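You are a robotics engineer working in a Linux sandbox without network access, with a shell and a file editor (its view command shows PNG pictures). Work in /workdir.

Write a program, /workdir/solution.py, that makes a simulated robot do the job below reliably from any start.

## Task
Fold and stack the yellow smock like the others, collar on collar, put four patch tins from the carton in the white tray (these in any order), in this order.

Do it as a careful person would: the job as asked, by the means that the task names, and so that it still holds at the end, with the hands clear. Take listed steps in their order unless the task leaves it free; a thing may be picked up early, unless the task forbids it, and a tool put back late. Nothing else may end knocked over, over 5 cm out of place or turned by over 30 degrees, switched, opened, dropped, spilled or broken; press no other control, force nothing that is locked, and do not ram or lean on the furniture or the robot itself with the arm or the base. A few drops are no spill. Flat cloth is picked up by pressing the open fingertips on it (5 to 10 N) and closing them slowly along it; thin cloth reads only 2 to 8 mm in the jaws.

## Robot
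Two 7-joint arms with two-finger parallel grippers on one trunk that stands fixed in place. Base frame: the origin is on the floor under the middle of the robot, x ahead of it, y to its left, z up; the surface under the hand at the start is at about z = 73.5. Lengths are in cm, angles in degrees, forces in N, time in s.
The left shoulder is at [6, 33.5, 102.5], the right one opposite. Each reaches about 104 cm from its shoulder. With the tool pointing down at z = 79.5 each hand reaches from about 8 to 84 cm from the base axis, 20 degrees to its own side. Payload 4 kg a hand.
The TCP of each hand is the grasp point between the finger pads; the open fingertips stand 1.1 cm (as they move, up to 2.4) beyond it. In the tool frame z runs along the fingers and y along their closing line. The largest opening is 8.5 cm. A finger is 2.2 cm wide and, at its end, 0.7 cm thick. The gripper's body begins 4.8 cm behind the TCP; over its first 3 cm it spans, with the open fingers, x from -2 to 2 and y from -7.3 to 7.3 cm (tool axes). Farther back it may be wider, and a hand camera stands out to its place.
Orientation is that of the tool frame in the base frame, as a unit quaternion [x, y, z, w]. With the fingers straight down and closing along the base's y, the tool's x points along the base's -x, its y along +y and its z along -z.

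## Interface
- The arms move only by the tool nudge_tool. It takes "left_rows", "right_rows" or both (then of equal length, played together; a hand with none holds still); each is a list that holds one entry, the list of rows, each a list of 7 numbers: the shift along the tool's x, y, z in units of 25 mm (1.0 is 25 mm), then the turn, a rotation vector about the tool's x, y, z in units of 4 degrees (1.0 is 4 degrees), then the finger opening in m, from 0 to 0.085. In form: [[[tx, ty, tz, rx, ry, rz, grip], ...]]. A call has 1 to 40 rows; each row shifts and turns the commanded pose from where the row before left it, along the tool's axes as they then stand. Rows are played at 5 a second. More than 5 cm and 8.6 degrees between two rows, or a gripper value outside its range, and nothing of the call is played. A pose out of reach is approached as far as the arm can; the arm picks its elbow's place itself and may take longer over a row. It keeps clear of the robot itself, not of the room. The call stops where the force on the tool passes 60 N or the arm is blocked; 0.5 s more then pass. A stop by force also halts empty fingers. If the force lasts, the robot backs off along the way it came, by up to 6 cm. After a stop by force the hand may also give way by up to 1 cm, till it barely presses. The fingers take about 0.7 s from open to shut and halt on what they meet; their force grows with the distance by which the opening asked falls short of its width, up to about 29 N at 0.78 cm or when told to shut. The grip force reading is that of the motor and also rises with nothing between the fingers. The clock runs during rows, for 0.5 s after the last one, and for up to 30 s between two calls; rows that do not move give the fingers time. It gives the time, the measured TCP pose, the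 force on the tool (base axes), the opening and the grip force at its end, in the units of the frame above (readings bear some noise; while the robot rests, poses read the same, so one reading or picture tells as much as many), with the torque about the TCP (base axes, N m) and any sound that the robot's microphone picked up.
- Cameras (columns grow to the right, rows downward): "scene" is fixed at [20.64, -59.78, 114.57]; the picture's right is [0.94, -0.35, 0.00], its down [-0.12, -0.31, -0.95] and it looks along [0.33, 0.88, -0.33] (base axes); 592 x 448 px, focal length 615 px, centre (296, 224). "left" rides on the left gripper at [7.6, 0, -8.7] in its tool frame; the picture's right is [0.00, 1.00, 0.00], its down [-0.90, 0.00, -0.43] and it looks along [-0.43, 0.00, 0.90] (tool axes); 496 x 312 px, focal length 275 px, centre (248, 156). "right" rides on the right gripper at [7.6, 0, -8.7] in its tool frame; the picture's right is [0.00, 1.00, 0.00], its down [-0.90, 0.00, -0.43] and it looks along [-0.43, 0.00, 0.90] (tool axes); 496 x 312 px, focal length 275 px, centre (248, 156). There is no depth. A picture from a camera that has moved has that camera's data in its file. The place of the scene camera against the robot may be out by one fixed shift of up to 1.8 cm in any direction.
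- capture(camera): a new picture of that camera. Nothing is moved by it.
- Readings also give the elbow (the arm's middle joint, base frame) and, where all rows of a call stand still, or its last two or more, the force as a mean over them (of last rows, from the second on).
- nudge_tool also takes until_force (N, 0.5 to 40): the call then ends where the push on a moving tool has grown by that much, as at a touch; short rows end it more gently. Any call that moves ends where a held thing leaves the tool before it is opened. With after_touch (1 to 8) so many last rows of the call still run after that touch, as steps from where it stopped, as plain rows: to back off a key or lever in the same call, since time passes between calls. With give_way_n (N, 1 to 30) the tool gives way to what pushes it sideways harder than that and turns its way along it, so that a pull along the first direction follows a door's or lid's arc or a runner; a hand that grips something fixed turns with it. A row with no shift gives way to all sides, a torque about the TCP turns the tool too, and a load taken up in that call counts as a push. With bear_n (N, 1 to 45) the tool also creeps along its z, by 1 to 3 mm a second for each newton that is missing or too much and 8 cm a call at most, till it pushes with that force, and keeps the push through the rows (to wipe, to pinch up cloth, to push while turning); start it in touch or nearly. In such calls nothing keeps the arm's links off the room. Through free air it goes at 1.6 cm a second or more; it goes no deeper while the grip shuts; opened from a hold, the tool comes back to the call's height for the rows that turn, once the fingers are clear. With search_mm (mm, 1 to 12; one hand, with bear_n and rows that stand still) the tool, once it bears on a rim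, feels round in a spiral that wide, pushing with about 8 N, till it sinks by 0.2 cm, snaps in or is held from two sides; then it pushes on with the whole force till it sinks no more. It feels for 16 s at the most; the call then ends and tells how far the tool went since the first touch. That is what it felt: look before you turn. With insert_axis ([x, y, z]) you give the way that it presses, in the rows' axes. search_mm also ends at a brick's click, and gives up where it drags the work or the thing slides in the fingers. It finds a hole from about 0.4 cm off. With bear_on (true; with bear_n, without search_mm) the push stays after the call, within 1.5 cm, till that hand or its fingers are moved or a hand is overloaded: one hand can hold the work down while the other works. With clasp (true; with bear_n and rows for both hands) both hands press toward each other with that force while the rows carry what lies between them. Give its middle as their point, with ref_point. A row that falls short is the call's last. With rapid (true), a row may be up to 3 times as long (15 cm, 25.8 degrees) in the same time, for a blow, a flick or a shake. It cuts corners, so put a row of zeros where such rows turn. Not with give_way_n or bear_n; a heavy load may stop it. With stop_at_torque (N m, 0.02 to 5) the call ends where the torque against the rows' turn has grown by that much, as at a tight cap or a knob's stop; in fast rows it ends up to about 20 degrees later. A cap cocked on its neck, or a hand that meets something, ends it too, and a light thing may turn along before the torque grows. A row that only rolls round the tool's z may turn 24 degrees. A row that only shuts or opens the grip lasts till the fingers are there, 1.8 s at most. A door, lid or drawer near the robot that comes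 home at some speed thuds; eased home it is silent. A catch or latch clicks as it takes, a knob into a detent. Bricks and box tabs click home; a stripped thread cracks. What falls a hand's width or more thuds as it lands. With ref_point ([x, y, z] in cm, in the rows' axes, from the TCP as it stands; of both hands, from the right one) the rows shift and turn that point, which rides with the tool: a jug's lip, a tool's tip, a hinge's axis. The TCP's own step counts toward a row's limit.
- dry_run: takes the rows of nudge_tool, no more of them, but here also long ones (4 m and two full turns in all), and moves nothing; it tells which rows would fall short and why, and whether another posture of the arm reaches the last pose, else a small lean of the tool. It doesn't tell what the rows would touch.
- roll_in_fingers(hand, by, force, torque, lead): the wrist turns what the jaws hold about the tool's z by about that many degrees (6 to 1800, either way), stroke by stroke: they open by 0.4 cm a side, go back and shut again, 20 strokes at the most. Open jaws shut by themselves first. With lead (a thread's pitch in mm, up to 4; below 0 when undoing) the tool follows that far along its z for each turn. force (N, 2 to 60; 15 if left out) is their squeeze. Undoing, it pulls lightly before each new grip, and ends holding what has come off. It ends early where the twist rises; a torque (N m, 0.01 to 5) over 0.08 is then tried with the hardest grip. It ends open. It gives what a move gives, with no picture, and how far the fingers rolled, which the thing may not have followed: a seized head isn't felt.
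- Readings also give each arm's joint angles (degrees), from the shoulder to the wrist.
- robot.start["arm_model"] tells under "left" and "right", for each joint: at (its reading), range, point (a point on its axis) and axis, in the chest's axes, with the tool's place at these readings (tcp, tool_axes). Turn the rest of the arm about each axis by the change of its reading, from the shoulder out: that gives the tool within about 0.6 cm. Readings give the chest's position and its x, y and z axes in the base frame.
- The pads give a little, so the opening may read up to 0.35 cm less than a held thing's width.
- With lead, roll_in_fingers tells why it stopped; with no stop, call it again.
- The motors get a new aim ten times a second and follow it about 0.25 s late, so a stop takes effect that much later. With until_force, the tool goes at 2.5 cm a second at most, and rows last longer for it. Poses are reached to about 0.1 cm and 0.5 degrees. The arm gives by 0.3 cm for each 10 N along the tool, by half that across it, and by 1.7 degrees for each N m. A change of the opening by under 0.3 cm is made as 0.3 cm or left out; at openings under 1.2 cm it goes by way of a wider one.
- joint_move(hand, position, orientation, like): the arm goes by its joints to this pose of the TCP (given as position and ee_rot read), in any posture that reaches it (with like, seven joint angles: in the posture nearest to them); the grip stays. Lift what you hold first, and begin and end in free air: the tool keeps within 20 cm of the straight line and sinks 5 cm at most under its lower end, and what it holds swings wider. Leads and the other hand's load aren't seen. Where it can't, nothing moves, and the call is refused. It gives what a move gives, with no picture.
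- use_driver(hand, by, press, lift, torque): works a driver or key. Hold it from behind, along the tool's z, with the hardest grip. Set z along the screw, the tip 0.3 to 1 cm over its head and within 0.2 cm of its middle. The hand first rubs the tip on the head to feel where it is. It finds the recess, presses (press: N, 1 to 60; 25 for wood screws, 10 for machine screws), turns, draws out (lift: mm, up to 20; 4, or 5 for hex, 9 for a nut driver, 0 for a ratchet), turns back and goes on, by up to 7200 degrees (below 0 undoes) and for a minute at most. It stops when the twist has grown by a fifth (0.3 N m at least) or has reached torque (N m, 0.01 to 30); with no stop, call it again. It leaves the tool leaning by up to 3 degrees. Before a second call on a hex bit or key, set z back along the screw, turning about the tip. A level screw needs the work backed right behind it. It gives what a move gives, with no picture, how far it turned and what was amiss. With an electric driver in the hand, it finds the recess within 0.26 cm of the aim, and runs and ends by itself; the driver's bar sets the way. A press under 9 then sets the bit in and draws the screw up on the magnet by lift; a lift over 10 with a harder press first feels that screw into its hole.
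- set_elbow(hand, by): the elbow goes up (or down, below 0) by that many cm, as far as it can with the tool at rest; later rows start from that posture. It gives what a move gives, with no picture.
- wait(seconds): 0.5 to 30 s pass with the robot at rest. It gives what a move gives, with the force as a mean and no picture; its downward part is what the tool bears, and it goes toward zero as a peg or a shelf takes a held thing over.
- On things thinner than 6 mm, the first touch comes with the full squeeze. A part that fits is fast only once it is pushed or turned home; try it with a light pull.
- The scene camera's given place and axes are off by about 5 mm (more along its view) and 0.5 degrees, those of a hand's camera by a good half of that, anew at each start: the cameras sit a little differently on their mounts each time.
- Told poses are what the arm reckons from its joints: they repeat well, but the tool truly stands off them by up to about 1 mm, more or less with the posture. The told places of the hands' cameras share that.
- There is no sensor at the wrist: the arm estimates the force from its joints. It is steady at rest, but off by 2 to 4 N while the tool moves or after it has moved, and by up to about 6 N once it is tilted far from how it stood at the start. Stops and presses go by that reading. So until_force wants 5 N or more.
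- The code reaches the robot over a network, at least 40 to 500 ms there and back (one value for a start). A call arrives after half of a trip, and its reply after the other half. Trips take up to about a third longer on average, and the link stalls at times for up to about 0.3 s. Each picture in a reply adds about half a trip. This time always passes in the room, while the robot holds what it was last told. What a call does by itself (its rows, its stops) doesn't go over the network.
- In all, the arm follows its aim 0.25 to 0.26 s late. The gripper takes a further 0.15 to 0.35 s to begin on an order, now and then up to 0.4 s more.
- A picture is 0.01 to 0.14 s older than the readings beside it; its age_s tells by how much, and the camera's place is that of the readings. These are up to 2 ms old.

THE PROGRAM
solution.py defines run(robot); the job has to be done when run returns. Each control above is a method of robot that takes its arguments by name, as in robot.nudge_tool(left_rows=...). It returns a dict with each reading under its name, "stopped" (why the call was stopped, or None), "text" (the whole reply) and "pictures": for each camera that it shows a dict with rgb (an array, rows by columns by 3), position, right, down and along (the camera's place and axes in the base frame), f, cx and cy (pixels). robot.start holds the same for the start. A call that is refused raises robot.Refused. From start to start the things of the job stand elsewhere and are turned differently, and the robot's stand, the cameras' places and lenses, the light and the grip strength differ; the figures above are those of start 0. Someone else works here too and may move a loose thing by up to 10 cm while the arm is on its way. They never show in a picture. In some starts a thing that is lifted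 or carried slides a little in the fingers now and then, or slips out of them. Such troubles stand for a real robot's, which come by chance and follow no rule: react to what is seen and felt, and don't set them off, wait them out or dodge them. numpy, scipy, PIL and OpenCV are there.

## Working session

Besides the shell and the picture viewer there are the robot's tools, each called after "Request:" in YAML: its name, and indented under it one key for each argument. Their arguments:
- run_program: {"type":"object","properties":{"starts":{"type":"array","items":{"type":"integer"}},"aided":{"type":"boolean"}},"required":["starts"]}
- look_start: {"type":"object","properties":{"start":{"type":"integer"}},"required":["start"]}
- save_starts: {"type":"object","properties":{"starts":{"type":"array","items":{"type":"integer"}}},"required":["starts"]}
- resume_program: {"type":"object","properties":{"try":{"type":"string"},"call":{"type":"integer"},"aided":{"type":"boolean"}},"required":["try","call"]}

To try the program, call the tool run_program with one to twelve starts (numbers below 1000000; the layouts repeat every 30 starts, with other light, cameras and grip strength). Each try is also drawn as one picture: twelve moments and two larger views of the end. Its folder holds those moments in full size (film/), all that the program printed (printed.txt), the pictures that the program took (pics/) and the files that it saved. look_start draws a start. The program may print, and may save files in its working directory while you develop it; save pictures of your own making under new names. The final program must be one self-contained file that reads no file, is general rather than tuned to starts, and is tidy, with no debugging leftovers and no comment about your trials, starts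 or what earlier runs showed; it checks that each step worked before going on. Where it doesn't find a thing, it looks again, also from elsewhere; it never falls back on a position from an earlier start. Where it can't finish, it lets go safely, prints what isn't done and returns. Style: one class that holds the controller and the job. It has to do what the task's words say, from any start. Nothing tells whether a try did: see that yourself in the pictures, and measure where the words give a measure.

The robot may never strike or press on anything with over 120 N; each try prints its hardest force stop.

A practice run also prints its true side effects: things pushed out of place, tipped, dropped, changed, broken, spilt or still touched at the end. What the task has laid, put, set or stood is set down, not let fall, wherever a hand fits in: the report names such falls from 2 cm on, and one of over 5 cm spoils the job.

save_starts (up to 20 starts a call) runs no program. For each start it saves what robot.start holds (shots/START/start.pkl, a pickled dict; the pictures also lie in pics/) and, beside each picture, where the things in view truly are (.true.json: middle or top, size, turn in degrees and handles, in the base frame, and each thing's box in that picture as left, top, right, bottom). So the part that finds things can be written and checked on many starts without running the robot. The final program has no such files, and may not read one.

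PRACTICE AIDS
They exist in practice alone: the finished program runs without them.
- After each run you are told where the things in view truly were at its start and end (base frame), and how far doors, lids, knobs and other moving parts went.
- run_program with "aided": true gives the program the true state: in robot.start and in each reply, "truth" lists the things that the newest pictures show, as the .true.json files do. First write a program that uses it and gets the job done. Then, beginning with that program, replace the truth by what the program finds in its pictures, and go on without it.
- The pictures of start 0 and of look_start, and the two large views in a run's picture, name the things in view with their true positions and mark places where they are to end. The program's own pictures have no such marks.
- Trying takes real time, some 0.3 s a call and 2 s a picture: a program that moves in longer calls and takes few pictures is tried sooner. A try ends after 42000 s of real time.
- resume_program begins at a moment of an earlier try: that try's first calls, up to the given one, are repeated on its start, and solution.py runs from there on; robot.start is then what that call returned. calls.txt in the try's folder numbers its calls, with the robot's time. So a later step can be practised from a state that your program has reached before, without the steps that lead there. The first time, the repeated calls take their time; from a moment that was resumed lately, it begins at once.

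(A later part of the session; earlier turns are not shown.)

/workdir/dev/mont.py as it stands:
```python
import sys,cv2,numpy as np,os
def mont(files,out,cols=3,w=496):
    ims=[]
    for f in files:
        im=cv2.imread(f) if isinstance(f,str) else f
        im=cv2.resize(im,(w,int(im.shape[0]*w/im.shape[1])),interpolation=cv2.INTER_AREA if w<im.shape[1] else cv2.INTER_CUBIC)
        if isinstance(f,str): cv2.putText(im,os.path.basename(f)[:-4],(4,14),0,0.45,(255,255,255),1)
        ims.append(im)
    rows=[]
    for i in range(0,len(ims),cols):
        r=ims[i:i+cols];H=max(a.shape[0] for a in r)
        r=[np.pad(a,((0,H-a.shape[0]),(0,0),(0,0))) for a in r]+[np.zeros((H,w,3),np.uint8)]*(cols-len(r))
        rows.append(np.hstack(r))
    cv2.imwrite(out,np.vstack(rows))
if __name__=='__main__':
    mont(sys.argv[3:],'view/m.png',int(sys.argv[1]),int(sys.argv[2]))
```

Request:
run_program:
  starts: [1,2,12,13,16,20,3,8,22,24]
  aided: true

```text
start 1: the program ran to its end; ended at 241 s after 111 calls; force stops 0; side effects: none; picture: runs/010_start1/film.png
truly, at the start (base frame, cm): yellow rain smock middle [51.0, -12.0, 73.9], its own corners (two of the hem, then the upper outer ends) [[24.5, 5.3, 74.2], [25.6, -30.4, 74.7], [64.3, -38.7, 74.5], [62.4, 15.6, 74.5]], the middle of its top edge [73.4, -11.2, 73.7], 100% lying open; patch tin middle [68.9, 29.4, 75.2], turned -149.0 degrees; white tray top [74.0, 47.4, 73.9], turned -89.0 degrees; patch tin middle [71.9, 17.6, 75.2], turned -80.0 degrees; patch tin middle [64.6, 21.7, 75.2], turned -126.0 degrees; patch tin middle [76.2, 25.3, 75.2], turned -103.0 degrees; folded rain smock middle [35.8, 30.1, 79.6], turned -89.0 degrees; folded rain smock middle [36.0, 31.0, 77.5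], turned -89.0 degrees; folded rain smock middle [35.6, 30.0, 75.6], turned -90.0 degrees; brown work board middle [36.0, 30.1, 74.0], turned -90.0 degrees; carton middle [70.4, 23.5, 74.2], turned -119.0 degrees; order tray middle [74.0, 47.4, 75.0], turned -89.0 degrees
truly, at the end (base frame, cm): yellow rain smock middle [35.3, 30.2, 81.8], its own corners (two of the hem, then the upper outer ends) [[46.1, 38.4, 81.5], [46.0, 23.0, 81.4], [41.5, 30.5, 81.6], [39.0, 30.1, 81.0]], the middle of its top edge [48.1, 30.0, 80.6], 33% lying open; patch tin middle [77.8, 43.8, 75.2], turned -179.0 degrees; white tray top [74.0, 47.4, 73.9], turned -89.0 degrees; patch tin middle [69.9, 43.7, 75.2], turned -125.0 degrees; patch tin middle [76.2, 51.4, 75.2], turned -54.0 degrees; patch tin middle [69.8, 50.7, 75.2], turned -65.0 degrees; carton middle [70.4, 23.5, 74.2], turned -119.0 degrees; folded rain smock middle [35.8, 30.1, 79.6], turned -89.0 degrees; folded rain smock middle [36.0, 31.0, 77.5], turned -89.0 degrees; order tray middle [74.0, 47.4, 75.0], turned -89.0 degrees; folded rain smock middle [35.5, 30.0, 75.6], turned -90.0 degrees

start 2: the program crashed; ended at 244 s after 115 calls; force stops 0; side effects: none; picture: runs/010_start2/film.png
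truly, at the start (base frame, cm): yellow rain smock middle [51.0, -2.0, 73.9], its own corners (two of the hem, then the upper outer ends) [[25.2, 16.3, 74.2], [24.9, -19.4, 74.7], [63.1, -29.3, 74.5], [63.5, 25.1, 74.5]], the middle of its top edge [73.4, -2.2, 73.7], 100% lying open; patch tin middle [74.3, 26.4, 75.2], turned -49.0 degrees; white tray top [64.3, 60.4, 73.9], turned -102.0 degrees; patch tin middle [79.9, 32.7, 75.2], turned -3.0 degrees; patch tin middle [73.3, 38.5, 75.2], turned -26.0 degrees; patch tin middle [67.7, 32.3, 75.2], turned -72.0 degrees; folded rain smock middle [36.2, 37.7, 79.6], turned -86.0 degrees; folded rain smock middle [36.2, 39.0, 77.5], turned -86.0 degrees; folded rain smock middle [36.0, 37.7, 75.6], turned -87.0 degrees; brown work board middle [36.4, 37.8, 74.0], turned -86.0 degrees
truly, at the end (base frame, cm): yellow rain smock middle [35.8, 37.4, 81.8], its own corners (two of the hem, then the upper outer ends) [[45.4, 45.4, 81.8], [46.4, 32.7, 81.6], [43.4, 37.9, 81.3], [41.5, 40.7, 82.3]], the middle of its top edge [48.7, 37.0, 80.8], 35% lying open; patch tin middle [67.3, 56.6, 75.2], turned -54.0 degrees; white tray top [64.3, 60.4, 73.9], turned -102.0 degrees; patch tin middle [59.7, 58.1, 75.2], turned -95.0 degrees; patch tin middle [67.7, 64.3, 75.2], turned 68.0 degrees; patch tin middle [62.2, 63.9, 75.2], turned -18.0 degrees; carton middle [73.8, 32.5, 74.2], turned -42.0 degrees; folded rain smock middle [36.2, 37.7, 79.6], turned -86.0 degrees
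Traceback (most recent call last):
  File "solution.py", line 678, in run
    j.fill_tray()
    ~~~~~~~~~~~^^
  File "solution.py", line 579, in fill_tray
    raise Failure("no tray in sight")
<run_path>.Failure: no tray in sight

start 12: the program crashed; ended at 246 s after 115 calls; force stops 0; side effects: none; picture: runs/010_start12/film.png
truly, at the start (base frame, cm): yellow rain smock middle [51.0, -22.0, 73.9], its own corners (two of the hem, then the upper outer ends) [[25.0, -3.9, 74.2], [25.1, -39.7, 74.7], [63.4, -49.1, 74.5], [63.3, 5.2, 74.5]], the middle of its top edge [73.4, -21.9, 73.7], 100% lying open; patch tin middle [71.3, 22.2, 75.2], turned 81.0 degrees; white tray top [71.1, 40.5, 73.9], turned -82.0 degrees; patch tin middle [76.9, 16.0, 75.2], turned 35.0 degrees; patch tin middle [70.3, 10.1, 75.2], turned 12.0 degrees; patch tin middle [64.7, 16.4, 75.2], turned 58.0 degrees; folded rain smock middle [38.0, 22.5, 79.6], turned -98.0 degrees; folded rain smock middle [38.8, 23.0, 77.5], turned -98.0 degrees; folded rain smock middle [37.7, 22.5, 75.6], turned -99.0 degrees; brown work board middle [38.2, 22.5, 74.0], turned -98.0 degrees; order tray middle [71.1, 40.5, 75.0], turned -82.0 degrees; carton middle [70.8, 16.2, 74.2], turned 42.0 degrees
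truly, at the end (base frame, cm): yellow rain smock middle [36.9, 23.3, 81.9], its own corners (two of the hem, then the upper outer ends) [[47.5, 26.0, 82.0], [46.3, 16.0, 81.6], [42.2, 25.7, 82.5], [41.8, 20.5, 81.1]], the middle of its top edge [49.7, 21.4, 80.7], 32% lying open; patch tin middle [67.8, 36.7, 75.2], turned 87.0 degrees; white tray top [71.1, 40.5, 73.9], turned -82.0 degrees; patch tin middle [75.4, 37.7, 75.2], turned 61.0 degrees; patch tin middle [73.3, 44.7, 75.2], turned 95.0 degrees; patch tin middle [68.0, 43.5, 75.2], turned 78.0 degrees; carton middle [70.8, 16.2, 74.2], turned 42.0 degrees; order tray middle [71.1, 40.5, 75.0], turned -82.0 degrees; folded rain smock middle [38.0, 22.5, 79.6], turned -98.0 degrees; folded rain smock middle [38.8, 23.0, 77.5], turned -98.0 degrees; folded rain smock middle [37.7, 22.5, 75.6], turned -99.0 degrees; brown work board middle [38.2, 22.5, 74.0], turned -98.0 degrees
Traceback (most recent call last):
  File "solution.py", line 678, in run
    j.fill_tray()
    ~~~~~~~~~~~^^
  File "solution.py", line 579, in fill_tray
    raise Failure("no tray in sight")
<run_path>.Failure: no tray in sight

start 13: the program crashed; ended at 268 s after 123 calls; force stops 0; side effects: none; picture: runs/010_start13/film.png
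truly, at the start (base frame, cm): yellow rain smock middle [51.0, -2.0, 73.9], its own corners (two of the hem, then the upper outer ends) [[25.2, 16.4, 74.2], [24.9, -19.4, 74.7], [63.1, -29.3, 74.5], [63.6, 25.1, 74.5]], the middle of its top edge [73.4, -2.2, 73.7], 100% lying open; patch tin middle [76.5, 41.6, 75.2], turned 97.0 degrees; white tray top [58.5, 60.9, 73.9], turned -92.0 degrees; patch tin middle [68.3, 39.5, 75.2], turned 143.0 degrees; patch tin middle [78.6, 33.0, 75.2], turned 74.0 degrees; patch tin middle [70.5, 31.0, 75.2], turned 120.0 degrees; order tray middle [58.5, 60.9, 75.0], turned -92.0 degrees; folded rain smock middle [39.1, 35.6, 79.6], turned -91.0 degrees; folded rain smock middle [39.5, 36.4, 77.5], turned -90.0 degrees; folded rain smock middle [38.8, 35.5, 75.6], turned -92.0 degrees; brown work board middle [39.3, 35.6, 74.0], turned -91.0 degrees; carton middle [73.5, 36.3, 74.2], turned 104.0 degrees
truly, at the end (base frame, cm): yellow rain smock middle [37.9, 35.5, 81.8], its own corners (two of the hem, then the upper outer ends) [[49.6, 43.3, 81.9], [48.4, 28.5, 81.6], [44.0, 37.3, 81.9], [40.3, 34.4, 81.0]], the middle of its top edge [50.7, 35.5, 80.9], 32% lying open; patch tin middle [54.4, 57.9, 75.2], turned 156.0 degrees; white tray top [58.5, 60.9, 73.9], turned -92.0 degrees; patch tin middle [62.3, 57.6, 75.2], turned 95.0 degrees; patch tin middle [60.8, 65.3, 75.2], turned 180.0 degrees; patch tin middle [55.4, 64.8, 75.2], turned 72.0 degrees; carton middle [73.5, 36.4, 74.2], turned 104.0 degrees; folded rain smock middle [39.1, 35.6, 79.6], turned -91.0 degrees; folded rain smock middle [39.5, 36.4, 77.5], turned -90.0 degrees; folded rain smock middle [38.8, 35.5, 75.6], turned -92.0 degrees; smock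 tub middle [64.0, -45.7, 77.0], turned -90.0 degrees; brown work board middle [39.3, 35.6, 74.0], turned -91.0 degrees
Traceback (most recent call last):
  File "solution.py", line 678, in run
    j.fill_tray()
    ~~~~~~~~~~~^^
  File "solution.py", line 579, in fill_tray
    raise Failure("no tray in sight")
<run_path>.Failure: no tray in sight

start 16: the program ran to its end; ended at 245 s after 115 calls; force stops 0; side effects: none; picture: runs/010_start16/film.png
truly, at the start (base frame, cm): yellow rain smock middle [51.0, -7.0, 73.9], its own corners (two of the hem, then the upper outer ends) [[24.2, 9.9, 74.2], [25.9, -25.8, 74.7], [64.7, -33.5, 74.5], [62.0, 20.8, 74.5]], the middle of its top edge [73.4, -5.8, 73.7], 100% lying open; patch tin middle [75.1, 24.4, 75.2], turned -102.0 degrees; white tray top [65.9, 57.6, 73.9], turned -101.0 degrees; patch tin middle [82.0, 29.9, 75.2], turned -125.0 degrees; patch tin middle [76.7, 36.4, 75.2], turned -171.0 degrees; patch tin middle [69.8, 30.9, 75.2], turned -148.0 degrees; folded rain smock middle [37.7, 38.2, 79.6], turned -85.0 degrees; folded rain smock middle [37.6, 39.5, 77.5], turned -85.0 degrees; folded rain smock middle [37.4, 38.2, 75.6], turned -86.0 degrees; brown work board middle [37.9, 38.3, 74.0], turned -86.0 degrees; order tray middle [65.9, 57.6, 75.0], turned -101.0 degrees; carton middle [75.9, 30.4, 74.2], turned -141.0 degrees
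truly, at the end (base frame, cm): yellow rain smock middle [37.2, 39.3, 82.0], its own corners (two of the hem, then the upper outer ends) [[46.6, 45.7, 81.0], [46.7, 34.5, 81.1], [43.0, 39.4, 82.1], [45.4, 40.1, 82.1]], the middle of its top edge [50.5, 39.2, 80.6], 34% lying open; patch tin middle [69.1, 53.3, 75.2], turned 163.0 degrees; white tray top [66.0, 57.6, 73.9], turned -101.0 degrees; patch tin middle [62.7, 61.4, 75.2], turned -165.0 degrees; patch tin middle [69.3, 60.9, 75.2], turned -80.0 degrees; patch tin middle [62.6, 54.4, 75.2], turned -104.0 degrees; carton middle [75.9, 30.4, 74.2], turned -141.0 degrees; folded rain smock middle [37.7, 38.2, 79.6], turned -85.0 degrees; folded rain smock middle [37.6, 39.5, 77.5], turned -85.0 degrees

start 20: the program crashed; ended at 246 s after 127 calls; force stops 0; side effects: none; picture: runs/010_start20/film.png
truly, at the start (base frame, cm): yellow rain smock middle [51.0, -7.1, 73.9], its own corners (two of the hem, then the upper outer ends) [[26.3, 12.7, 74.2], [24.0, -23.0, 74.7], [61.6, -35.0, 74.5], [65.0, 19.3, 74.5]], the middle of its top edge [73.3, -8.5, 73.7], 100% lying open; patch tin middle [67.8, 26.2, 75.2], turned -118.0 degrees; white tray top [69.1, 55.7, 73.9], turned -86.0 degrees; patch tin middle [78.8, 31.5, 75.2], turned -95.0 degrees; patch tin middle [71.0, 34.5, 75.2], turned -141.0 degrees; patch tin middle [75.7, 23.2, 75.2], turned -72.0 degrees; folded rain smock middle [37.9, 42.1, 79.6], turned -100.0 degrees; folded rain smock middle [38.6, 42.7, 77.5], turned -99.0 degrees; folded rain smock middle [37.6, 42.2, 75.6], turned -100.0 degrees; brown work board middle [38.1, 42.2, 74.0], turned -100.0 degrees; order tray middle [69.1, 55.7, 75.0], turned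 -86.0 degrees; carton middle [73.3, 28.9, 74.2], turned -111.0 degrees
truly, at the end (base frame, cm): yellow rain smock middle [36.8, 42.6, 81.8], its own corners (two of the hem, then the upper outer ends) [[48.5, 48.3, 81.6], [46.4, 36.4, 81.7], [43.4, 41.4, 82.1], [39.9, 43.4, 81.1]], the middle of its top edge [49.1, 40.1, 80.8], 33% lying open; patch tin middle [65.2, 52.5, 75.2], turned -157.0 degrees; white tray top [69.1, 55.7, 73.9], turned -86.0 degrees; patch tin middle [72.6, 59.3, 75.2], turned -118.0 degrees; patch tin middle [66.0, 59.4, 75.2], turned -73.0 degrees; patch tin middle [72.0, 53.1, 75.2], turned -24.0 degrees; carton middle [73.3, 28.9, 74.2], turned -111.0 degrees; folded rain smock middle [37.9, 42.1, 79.6], turned -100.0 degrees
Traceback (most recent call last):
  File "solution.py", line 678, in run
    j.fill_tray()
    ~~~~~~~~~~~^^
  File "solution.py", line 579, in fill_tray
    raise Failure("no tray in sight")
<run_path>.Failure: no tray in sight

start 3: the program ran to its end; ended at 277 s after 116 calls; force stops 0; side effects: none; picture: runs/010_start3/film.png
truly, at the start (base frame, cm): yellow rain smock middle [49.2, -17.0, 73.9], its own corners (two of the hem, then the upper outer ends) [[74.5, -35.9, 74.2], [75.6, -0.2, 74.7], [37.6, 10.6, 74.5], [36.0, -43.8, 74.5]], the middle of its top edge [26.8, -16.3, 73.7], 100% lying open; patch tin middle [69.8, 25.7, 75.2], turned -10.0 degrees; white tray top [68.1, 46.0, 73.9], turned -77.0 degrees; patch tin middle [66.0, 18.2, 75.2], turned -56.0 degrees; patch tin middle [73.9, 14.3, 75.2], turned -33.0 degrees; patch tin middle [77.6, 21.8, 75.2], turned 13.0 degrees; folded rain smock middle [38.1, 25.5, 79.6], turned -89.0 degrees; folded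 rain smock middle [38.2, 26.6, 77.5], turned -88.0 degrees; folded rain smock middle [37.8, 25.5, 75.6], turned -90.0 degrees; brown work board middle [38.3, 25.6, 74.0], turned -89.0 degrees; order tray middle [68.1, 46.0, 75.0], turned -77.0 degrees; carton middle [71.8, 20.0, 74.2], turned -26.0 degrees
truly, at the end (base frame, cm): yellow rain smock middle [37.2, 25.6, 81.8], its own corners (two of the hem, then the upper outer ends) [[48.8, 32.6, 81.8], [48.2, 19.4, 81.6], [44.5, 24.9, 81.3], [41.8, 24.7, 81.8]], the middle of its top edge [49.7, 25.7, 81.4], 33% lying open; patch tin middle [72.7, 43.8, 75.2], turned -36.0 degrees; white tray top [68.1, 46.0, 73.9], turned -77.0 degrees; patch tin middle [65.1, 42.0, 75.2], turned -7.0 degrees; patch tin middle [70.1, 50.3, 75.2], turned 19.0 degrees; patch tin middle [64.8, 48.9, 75.2], turned 34.0 degrees; carton middle [71.8, 20.0, 74.2], turned -26.0 degrees; folded rain smock middle [38.1, 25.5, 79.6], turned -89.0 degrees; folded rain smock middle [38.2, 26.6, 77.5], turned -88.0 degrees; order tray middle [68.1, 46.0, 75.0], turned -77.0 degrees; folded rain smock middle [37.8, 25.5, 75.6], turned -90.0 degrees; brown work board middle [38.3, 25.6, 74.0], turned -89.0 degrees

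start 8: the program crashed; ended at 82 s after 34 calls; force stops 0; side effects: none; picture: runs/010_start8/film.png
truly, at the start (base frame, cm): yellow rain smock middle [49.2, -22.0, 73.9], its own corners (two of the hem, then the upper outer ends) [[75.2, -40.1, 74.2], [75.0, -4.3, 74.7], [36.7, 5.1, 74.5], [36.9, -49.2, 74.5]], the middle of its top edge [26.8, -22.1, 73.7], 100% lying open; patch tin middle [68.2, 17.4, 75.2], turned 45.0 degrees; white tray top [69.7, 43.7, 73.9], turned -87.0 degrees; patch tin middle [72.2, 10.1, 75.2], turned -1.0 degrees; patch tin middle [75.9, 21.6, 75.2], turned 68.0 degrees; patch tin middle [79.9, 14.3, 75.2], turned 22.0 degrees; folded rain smock middle [38.3, 26.6, 79.6], turned -80.0 degrees; folded rain smock middle [38.1, 27.6, 77.5], turned -79.0 degrees; folded rain smock middle [38.1, 26.6, 75.6], turned -81.0 degrees; brown work board middle [38.5, 26.7, 74.0], turned -80.0 degrees; carton middle [74.0, 15.8, 74.2], turned 29.0 degrees; order tray middle [69.7, 43.7, 75.0], turned -87.0 degrees
truly, at the end (base frame, cm): yellow rain smock middle [53.0, -20.6, 74.5], its own corners (two of the hem, then the upper outer ends) [[29.9, -19.0, 73.9], [28.1, -26.2, 73.7], [63.7, -20.0, 74.7], [63.0, 1.0, 75.0]], the middle of its top edge [74.9, -24.8, 73.7], 72% lying open; patch tin middle [68.2, 17.4, 75.2], turned 45.0 degrees; patch tin middle [72.2, 10.1, 75.2], turned -1.0 degrees; smock tub middle [66.2, -66.1, 77.0], turned -91.0 degrees
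SHORT 79.2 None right hand out of reach, approached as far as the arm can: row 5 (row 5: joint 7 at its end (1 is at the shoulder); short by 1.1 cm and 8.0 degrees)
SHORT 80.1 None right hand out of reach, approached as far as the arm can: row 1 (row 1: joint 7 at its end (1 is at the shoulder); short by 1.1 cm and 8.0 degrees)
SHORT 81.3 None right hand out of reach, approached as far as the arm can: row 1 (row 1: joint 7 at its end (1 is at the shoulder); short by 1.7 cm and 7.0 degrees)
Traceback (most recent call last):
  File "solution.py", line 664, in run
    g = j.fold_side(-side, W / 2 + 0.1, d2)
  File "solution.py", line 447, in fold_side
    rots = {hand: self.pose(hand, np.r_[spots[hand], TABLE], rots[hand], ahead)[1] for hand in HANDS}
                  ~~~~~~~~~^^^^^^^^^^^^^^^^^^^^^^^^^^^^^^^^^^^^^^^^^^^^^^^^^^^^
  File "solution.py", line 134, in pose
    raise Failure("a place is out of the %s hand's reach" % hand)
<run_path>.Failure: a place is out of the left hand's reach

start 22: the program crashed; ended at 270 s after 112 calls; force stops 0; side effects: none; picture: runs/010_start22/film.png
truly, at the start (base frame, cm): yellow rain smock middle [49.2, -12.0, 73.9], its own corners (two of the hem, then the upper outer ends) [[74.7, -30.7, 74.2], [75.5, 5.1, 74.7], [37.4, 15.4, 74.5], [36.3, -38.9, 74.5]], the middle of its top edge [26.8, -11.5, 73.7], 100% lying open; patch tin middle [67.1, 16.5, 75.2], turned -37.0 degrees; white tray top [72.9, 55.2, 73.9], turned -63.0 degrees; patch tin middle [68.1, 24.8, 75.2], turned 9.0 degrees; patch tin middle [76.8, 23.8, 75.2], turned 32.0 degrees; patch tin middle [75.8, 15.4, 75.2], turned -14.0 degrees; folded rain smock middle [38.7, 31.3, 79.6], turned -82.0 degrees; folded rain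 smock middle [38.6, 32.4, 77.5], turned -82.0 degrees; folded rain smock middle [38.5, 31.2, 75.6], turned -83.0 degrees; brown work board middle [38.9, 31.3, 74.0], turned -82.0 degrees; carton middle [71.9, 20.1, 74.2], turned -7.0 degrees; order tray middle [72.9, 55.2, 75.0], turned -63.0 degrees
truly, at the end (base frame, cm): yellow rain smock middle [37.5, 30.7, 81.7], its own corners (two of the hem, then the upper outer ends) [[47.1, 42.0, 82.1], [49.2, 24.6, 81.6], [43.6, 32.3, 81.4], [40.7, 30.9, 81.6]], the middle of its top edge [50.0, 33.3, 80.8], 34% lying open; patch tin middle [71.2, 50.6, 75.2], turned 75.0 degrees; white tray top [72.9, 55.2, 73.9], turned -63.0 degrees; patch tin middle [75.1, 60.0, 75.2], turned 109.0 degrees; patch tin middle [77.1, 53.8, 75.2], turned 46.0 degrees; patch tin middle [69.2, 57.6, 75.2], turned 69.0 degrees; carton middle [72.0, 20.2, 74.2], turned -7.0 degrees; folded rain smock middle [38.7, 31.3, 79.6], turned -82.0 degrees; folded rain smock middle [38.6, 32.4, 77.5], turned -82.0 degrees; folded rain smock middle [38.5, 31.2, 75.6], turned -83.0 degrees; brown work board middle [38.9, 31.3, 74.0], turned -82.0 degrees
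Traceback (most recent call last):
  File "solution.py", line 678, in run
    j.fill_tray()
    ~~~~~~~~~~~^^
  File "solution.py", line 579, in fill_tray
    raise Failure("no tray in sight")
<run_path>.Failure: no tray in sight

start 24: the program crashed; ended at 84 s after 35 calls; force stops 0; side effects: none; picture: runs/010_start24/film.png
truly, at the start (base frame, cm): yellow rain smock middle [54.2, -2.0, 73.9], its own corners (two of the hem, then the upper outer ends) [[79.4, -21.0, 74.2], [80.7, 14.7, 74.7], [42.7, 25.6, 74.5], [40.9, -28.7, 74.5]], the middle of its top edge [31.8, -1.2, 73.7], 100% lying open; patch tin middle [75.1, 34.6, 75.2], turned 155.0 degrees; white tray top [70.3, 59.2, 73.9], turned -93.0 degrees; patch tin middle [75.9, 26.3, 75.2], turned -159.0 degrees; patch tin middle [67.1, 25.4, 75.2], turned -136.0 degrees; patch tin middle [66.4, 33.8, 75.2], turned 178.0 degrees; folded rain smock middle [42.3, 41.0, 79.6], turned -95.0 degrees; folded rain smock middle [43.1, 41.6, 77.5], turned -95.0 degrees; folded rain smock middle [42.0, 41.0, 75.6], turned -96.0 degrees; brown work board middle [42.5, 41.0, 74.0], turned -95.0 degrees; order tray middle [70.3, 59.2, 75.0], turned -93.0 degrees; carton middle [71.1, 30.0, 74.2], turned -175.0 degrees
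truly, at the end (base frame, cm): yellow rain smock middle [51.0, -11.5, 74.1], its own corners (two of the hem, then the upper outer ends) [[25.1, 2.4, 74.6], [25.6, -15.9, 73.6], [64.0, -6.3, 74.0], [63.0, 10.9, 74.9]], the middle of its top edge [73.0, -16.0, 73.7], 73% lying open; patch tin middle [75.1, 34.6, 75.2], turned 155.0 degrees; patch tin middle [75.9, 26.3, 75.2], turned -159.0 degrees; patch tin middle [67.1, 25.4, 75.2], turned -136.0 degrees; patch tin middle [66.4, 33.8, 75.2], turned 178.0 degrees; smock tub middle [70.8, -43.9, 77.0], turned -95.0 degrees
SHORT 80.5 None right hand out of reach, approached as far as the arm can: row 6 (row 6: joint 7 at its end (1 is at the shoulder); short by 1.0 cm and 7.0 degrees)
SHORT 81.4 None right hand out of reach, approached as far as the arm can: row 1 (row 1: joint 7 at its end (1 is at the shoulder); short by 1.1 cm and 8.0 degrees)
SHORT 82.6 None right hand out of reach, approached as far as the arm can: row 1 (row 1: joint 7 at its end (1 is at the shoulder); short by 1.7 cm and 7.0 degrees)
Traceback (most recent call last):
  File "solution.py", line 664, in run
    g = j.fold_side(-side, W / 2 + 0.1, d2)
  File "solution.py", line 458, in fold_side
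    self.jump(hand, *self.pose(hand, np.r_[spots[hand], TABLE + 14], rots[hand]), swing[hand])
    ~~~~~~~~~^^^^^^^^^^^^^^^^^^^^^^^^^^^^^^^^^^^^^^^^^^^^^^^^^^^^^^^^^^^^^^^^^^^^^^^^^^^^^^^^^
  File "solution.py", line 610, in jump
    super().jump(hand, *a, **k)
    ~~~~~~~~~~~~^^^^^^^^^^^^^^^
  File "solution.py", line 140, in jump
    self.state = self.robot.joint_move(hand=hand, position=position.tolist(),
                 ~~~~~~~~~~~~~~~~~~~~~^^^^^^^^^^^^^^^^^^^^^^^^^^^^^^^^^^^^^^^
Refused: it found no way there; nothing moved
```

```bash
cd /workdir
for s in 1 2 12 13 16 20 3 22 8 24; do echo "== $s"; grep NOTE runs/010_start$s/log.txt | grep -v "tray\|pile" | cut -c6- | sed 's/shift.*//; s/TRUE//' | tr -d '[],' | cut -c1-110; done
cat > dev/ends.py <<'P'
import cv2,glob,numpy as np,sys,json
sys.path.insert(0,'dev')
from mont import mont
run=sys.argv[1];A=[];B=[]
for s in sys.argv[2:]:
    d=f'runs/{run}_start{s}/pics/';sc=sorted(glob.glob(d+'*_scene.png'))[-1][-13:-10]
    l=[f for f in sorted(glob.glob(d+'*_left.png')) if f[-12:-9]<sc][-1];r=[f for f in sorted(glob.glob(d+'*_right.png')) if f[-13:-10]<sc][-1]
    im=cv2.imread(l)[40:270,133:363].copy();cv2.putText(im,str(s),(4,14),0,.5,(255,255,255))
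    b=cv2.resize(cv2.imread(r)[10:190,73:423],(230,118),interpolation=cv2.INTER_AREA)
    A.append(np.vstack([im,b]))
mont(A,'view/m.png',min(len(A),5 if len(A)>8 else 4),300)
P
python3 dev/ends.py 010 1 2 12 13 16 20 3 22
```

```text
== 1
fold1 v 9.6 edge 9.3 9.1 9.1 
f1  0.2 2.3 -0.0 -17.3 38.3 -27.0 36.0 -5.3 48.1 -0.2 top 75.7
fold2 W 21.8 d 2.5 edges -11.3 10.9 -11.3 11.0 -11.2 11.2 
f2  0.6 5.5 0.6 -5.7 39.5 2.7 36.4 -1.3 48.1 0.4 top 76.6
held 0.72 0.72
packet u -1.8 26.2 v -11.4 11.5 -12.5 12.0 -13.5 12.7 max -13.5 13.0
end  22.6 8.4 22.5 -7.0 18.0 0.5 15.5 0.1 24.6 -0.0 top 84.7
== 2
fold1 v 9.6 edge  9.4 10.   9.2 
f1  0.6 2.1 0.0 -17.8 37.7 -27.3 33.1 2.0 48.1 -0.5 top 76.1
fold2 W 21.8 d 1.7 edges -9.4 12.3 -9.5 12.6 -10.3 11.6 
f2  1.0 6.7 0.7 -3.3 39.4 4.4 33.3 5.8 48.1 -0.0 top 76.4
held 0.76 0.68
packet u -1.6 26.2 v -11.4 12.5 -13.0 12.2 -14.2 13.3 max -14.4 13.3
end  21.3 7.0 21.6 -5.7 18.9 -0.3 17.1 2.6 24.1 -1.5 top 85.2
== 12
fold1 v 8.6 edge 8.8 8.7 8.5 
f1  0.1 0.5 0.1 -17.8 38.3 -27.4 37.4 -8.8 48.1 -0.2 top 75.7
fold2 W 21.8 d 3.5 edges -10.6 11.2 -10.6 11.3 -10.9 11.1 
f2  0.8 4.9 0.8 -4.4 39.4 3.9 38.1 -3.8 48.3 -0.2 top 76.3
held 0.7 0.7
packet u -2.3 25.7 v -11.2 11.9 -11.2 12.3 -11.2 12.9 max -11.3 13.0
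end  21.0 4.5 21.2 -5.5 15.8 3.4 16.1 -1.8 23.8 0.3 top 84.6
== 13
fold1 v 8.9 edge 9.1 8.9 8.9 
f1  0.1 1.6 0.1 -17.8 38.5 -27.5 36.4 -6.0 48.1 -0.6 top 75.7
fold2 W 22.4 d 3.5 edges -10.0 12.5 -10.3 12.2 -10.8 11.7 
f2  0.7 6.9 0.5 -3.9 39.3 4.2 36.4 -0.7 48.0 -0.0 top 76.4
held 0.84 0.76
packet u -1.8 25.5 v -11.6 11.6 -12.1 11.9 -12.6 12.4 max -12.9 12.4
end  23.1 7.4 21.9 -7.4 17.5 1.4 13.8 -1.5 24.2 -0.4 top 84.2
== 16
fold1 v 9.8 edge 9.5 9.4 9.2 
f1  0.7 2.3 0.4 -17.5 38.5 -27.1 34.8 0.4 48.5 -0.1 top 76.5
fold2 W 21.2 d 1.5 edges -12.3 9.6 -11.7 10.3 -11.0 10.7 
f2  1.5 2.5 1.7 -5.9 38.0 3.8 34.8 3.0 48.1 0.3 top 77.3
held 0.81 0.65
packet u -1.2 26.3 v -11.3 11.3 -12.2 12.3 -13.1 13.7 max -13.2 14.0
end  21.7 6.6 20.8 -4.6 17.6 0.6 20.0 1.1 25.0 -0.3 top 85.3
== 20
fold1 v 8.8 edge 8.7 8.5 8.5 
f1  0.3 0.5 0.0 -17.7 38.3 -27.4 35.7 -5.5 48.0 -0.3 top 75.7
fold2 W 21.2 d 3.1 edges -10.8 10.5 -10.7 10.5 -10.9 10.7 
f2  0.5 4.2 0.6 -5.1 39.8 2.5 36.3 -1.4 47.9 -0.1 top 76.6
held 0.64 0.72
packet u -2.7 25.2 v -11.5 10.9 -12.4 11.6 -12.7 12.4 max -12.8 12.6
end  21.8 7.5 21.7 -4.6 17.9 -0.2 14.1 1.2 23.7 -0.5 top 84.6
== 3
fold1 v 9.1 edge 9.  8.5 8.7 
f1  -0.5 17.9 0.1 -1.8 38.6 8.2 37.1 27.2 47.4 0.9 top 75.7
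fold2 W 21.8 d 3.3 edges -10.4 11.1 -10.9 11.1 -11.4 10.8 
f2  0.2 5.6 0.5 -4.3 39.2 3.5 36.8 -3.8 47.6 0.1 top 76.0
held 0.77 0.83
packet u -1.3 25.4 v -11.5 12.0 -12.9 12.3 -14.3 12.7 max -14.3 12.8
end  22.7 6.5 21.9 -6.7 18.3 -1.2 15.6 -1.3 23.5 -0.4 top 84.8
== 22
fold1 v 8.9 edge 8.7 8.5 8.9 
f1  -0.4 17.7 0.9 -0.8 39.5 7.9 37.6 26.9 47.7 0.3 top 75.9
fold2 W 22.4 d 4.0 edges -10.8 11.4 -11.7 11.1 -12.1 11.2 
f2  0.2 6.7 1.4 -4.7 40.1 1.6 36.9 -2.5 47.9 -0.2 top 76.5
held 0.72 0.72
packet u -2.2 25.4 v -12.4 11.3 -12.9 12.0 -13.5 12.8 max -13.6 13.0
end  21.9 9.4 21.7 -8.2 17.2 0.2 14.1 -0.8 23.6 0.4 top 84.6
== 8
fold1 v 9.6 edge  -2.3   5.5 -14.4 
f1  -1.6 34.4 -7.9 30.5 21.9 10.1 36.0 25.6 26.5 -1.2 top 77.0
== 24
fold1 v 8.6 edge  -2.6   1.3 -14.5 
f1  8.7 47.5 -6.3 37.1 22.7 10.2 36.5 20.4 19.5 -2.7 top 76.0
```

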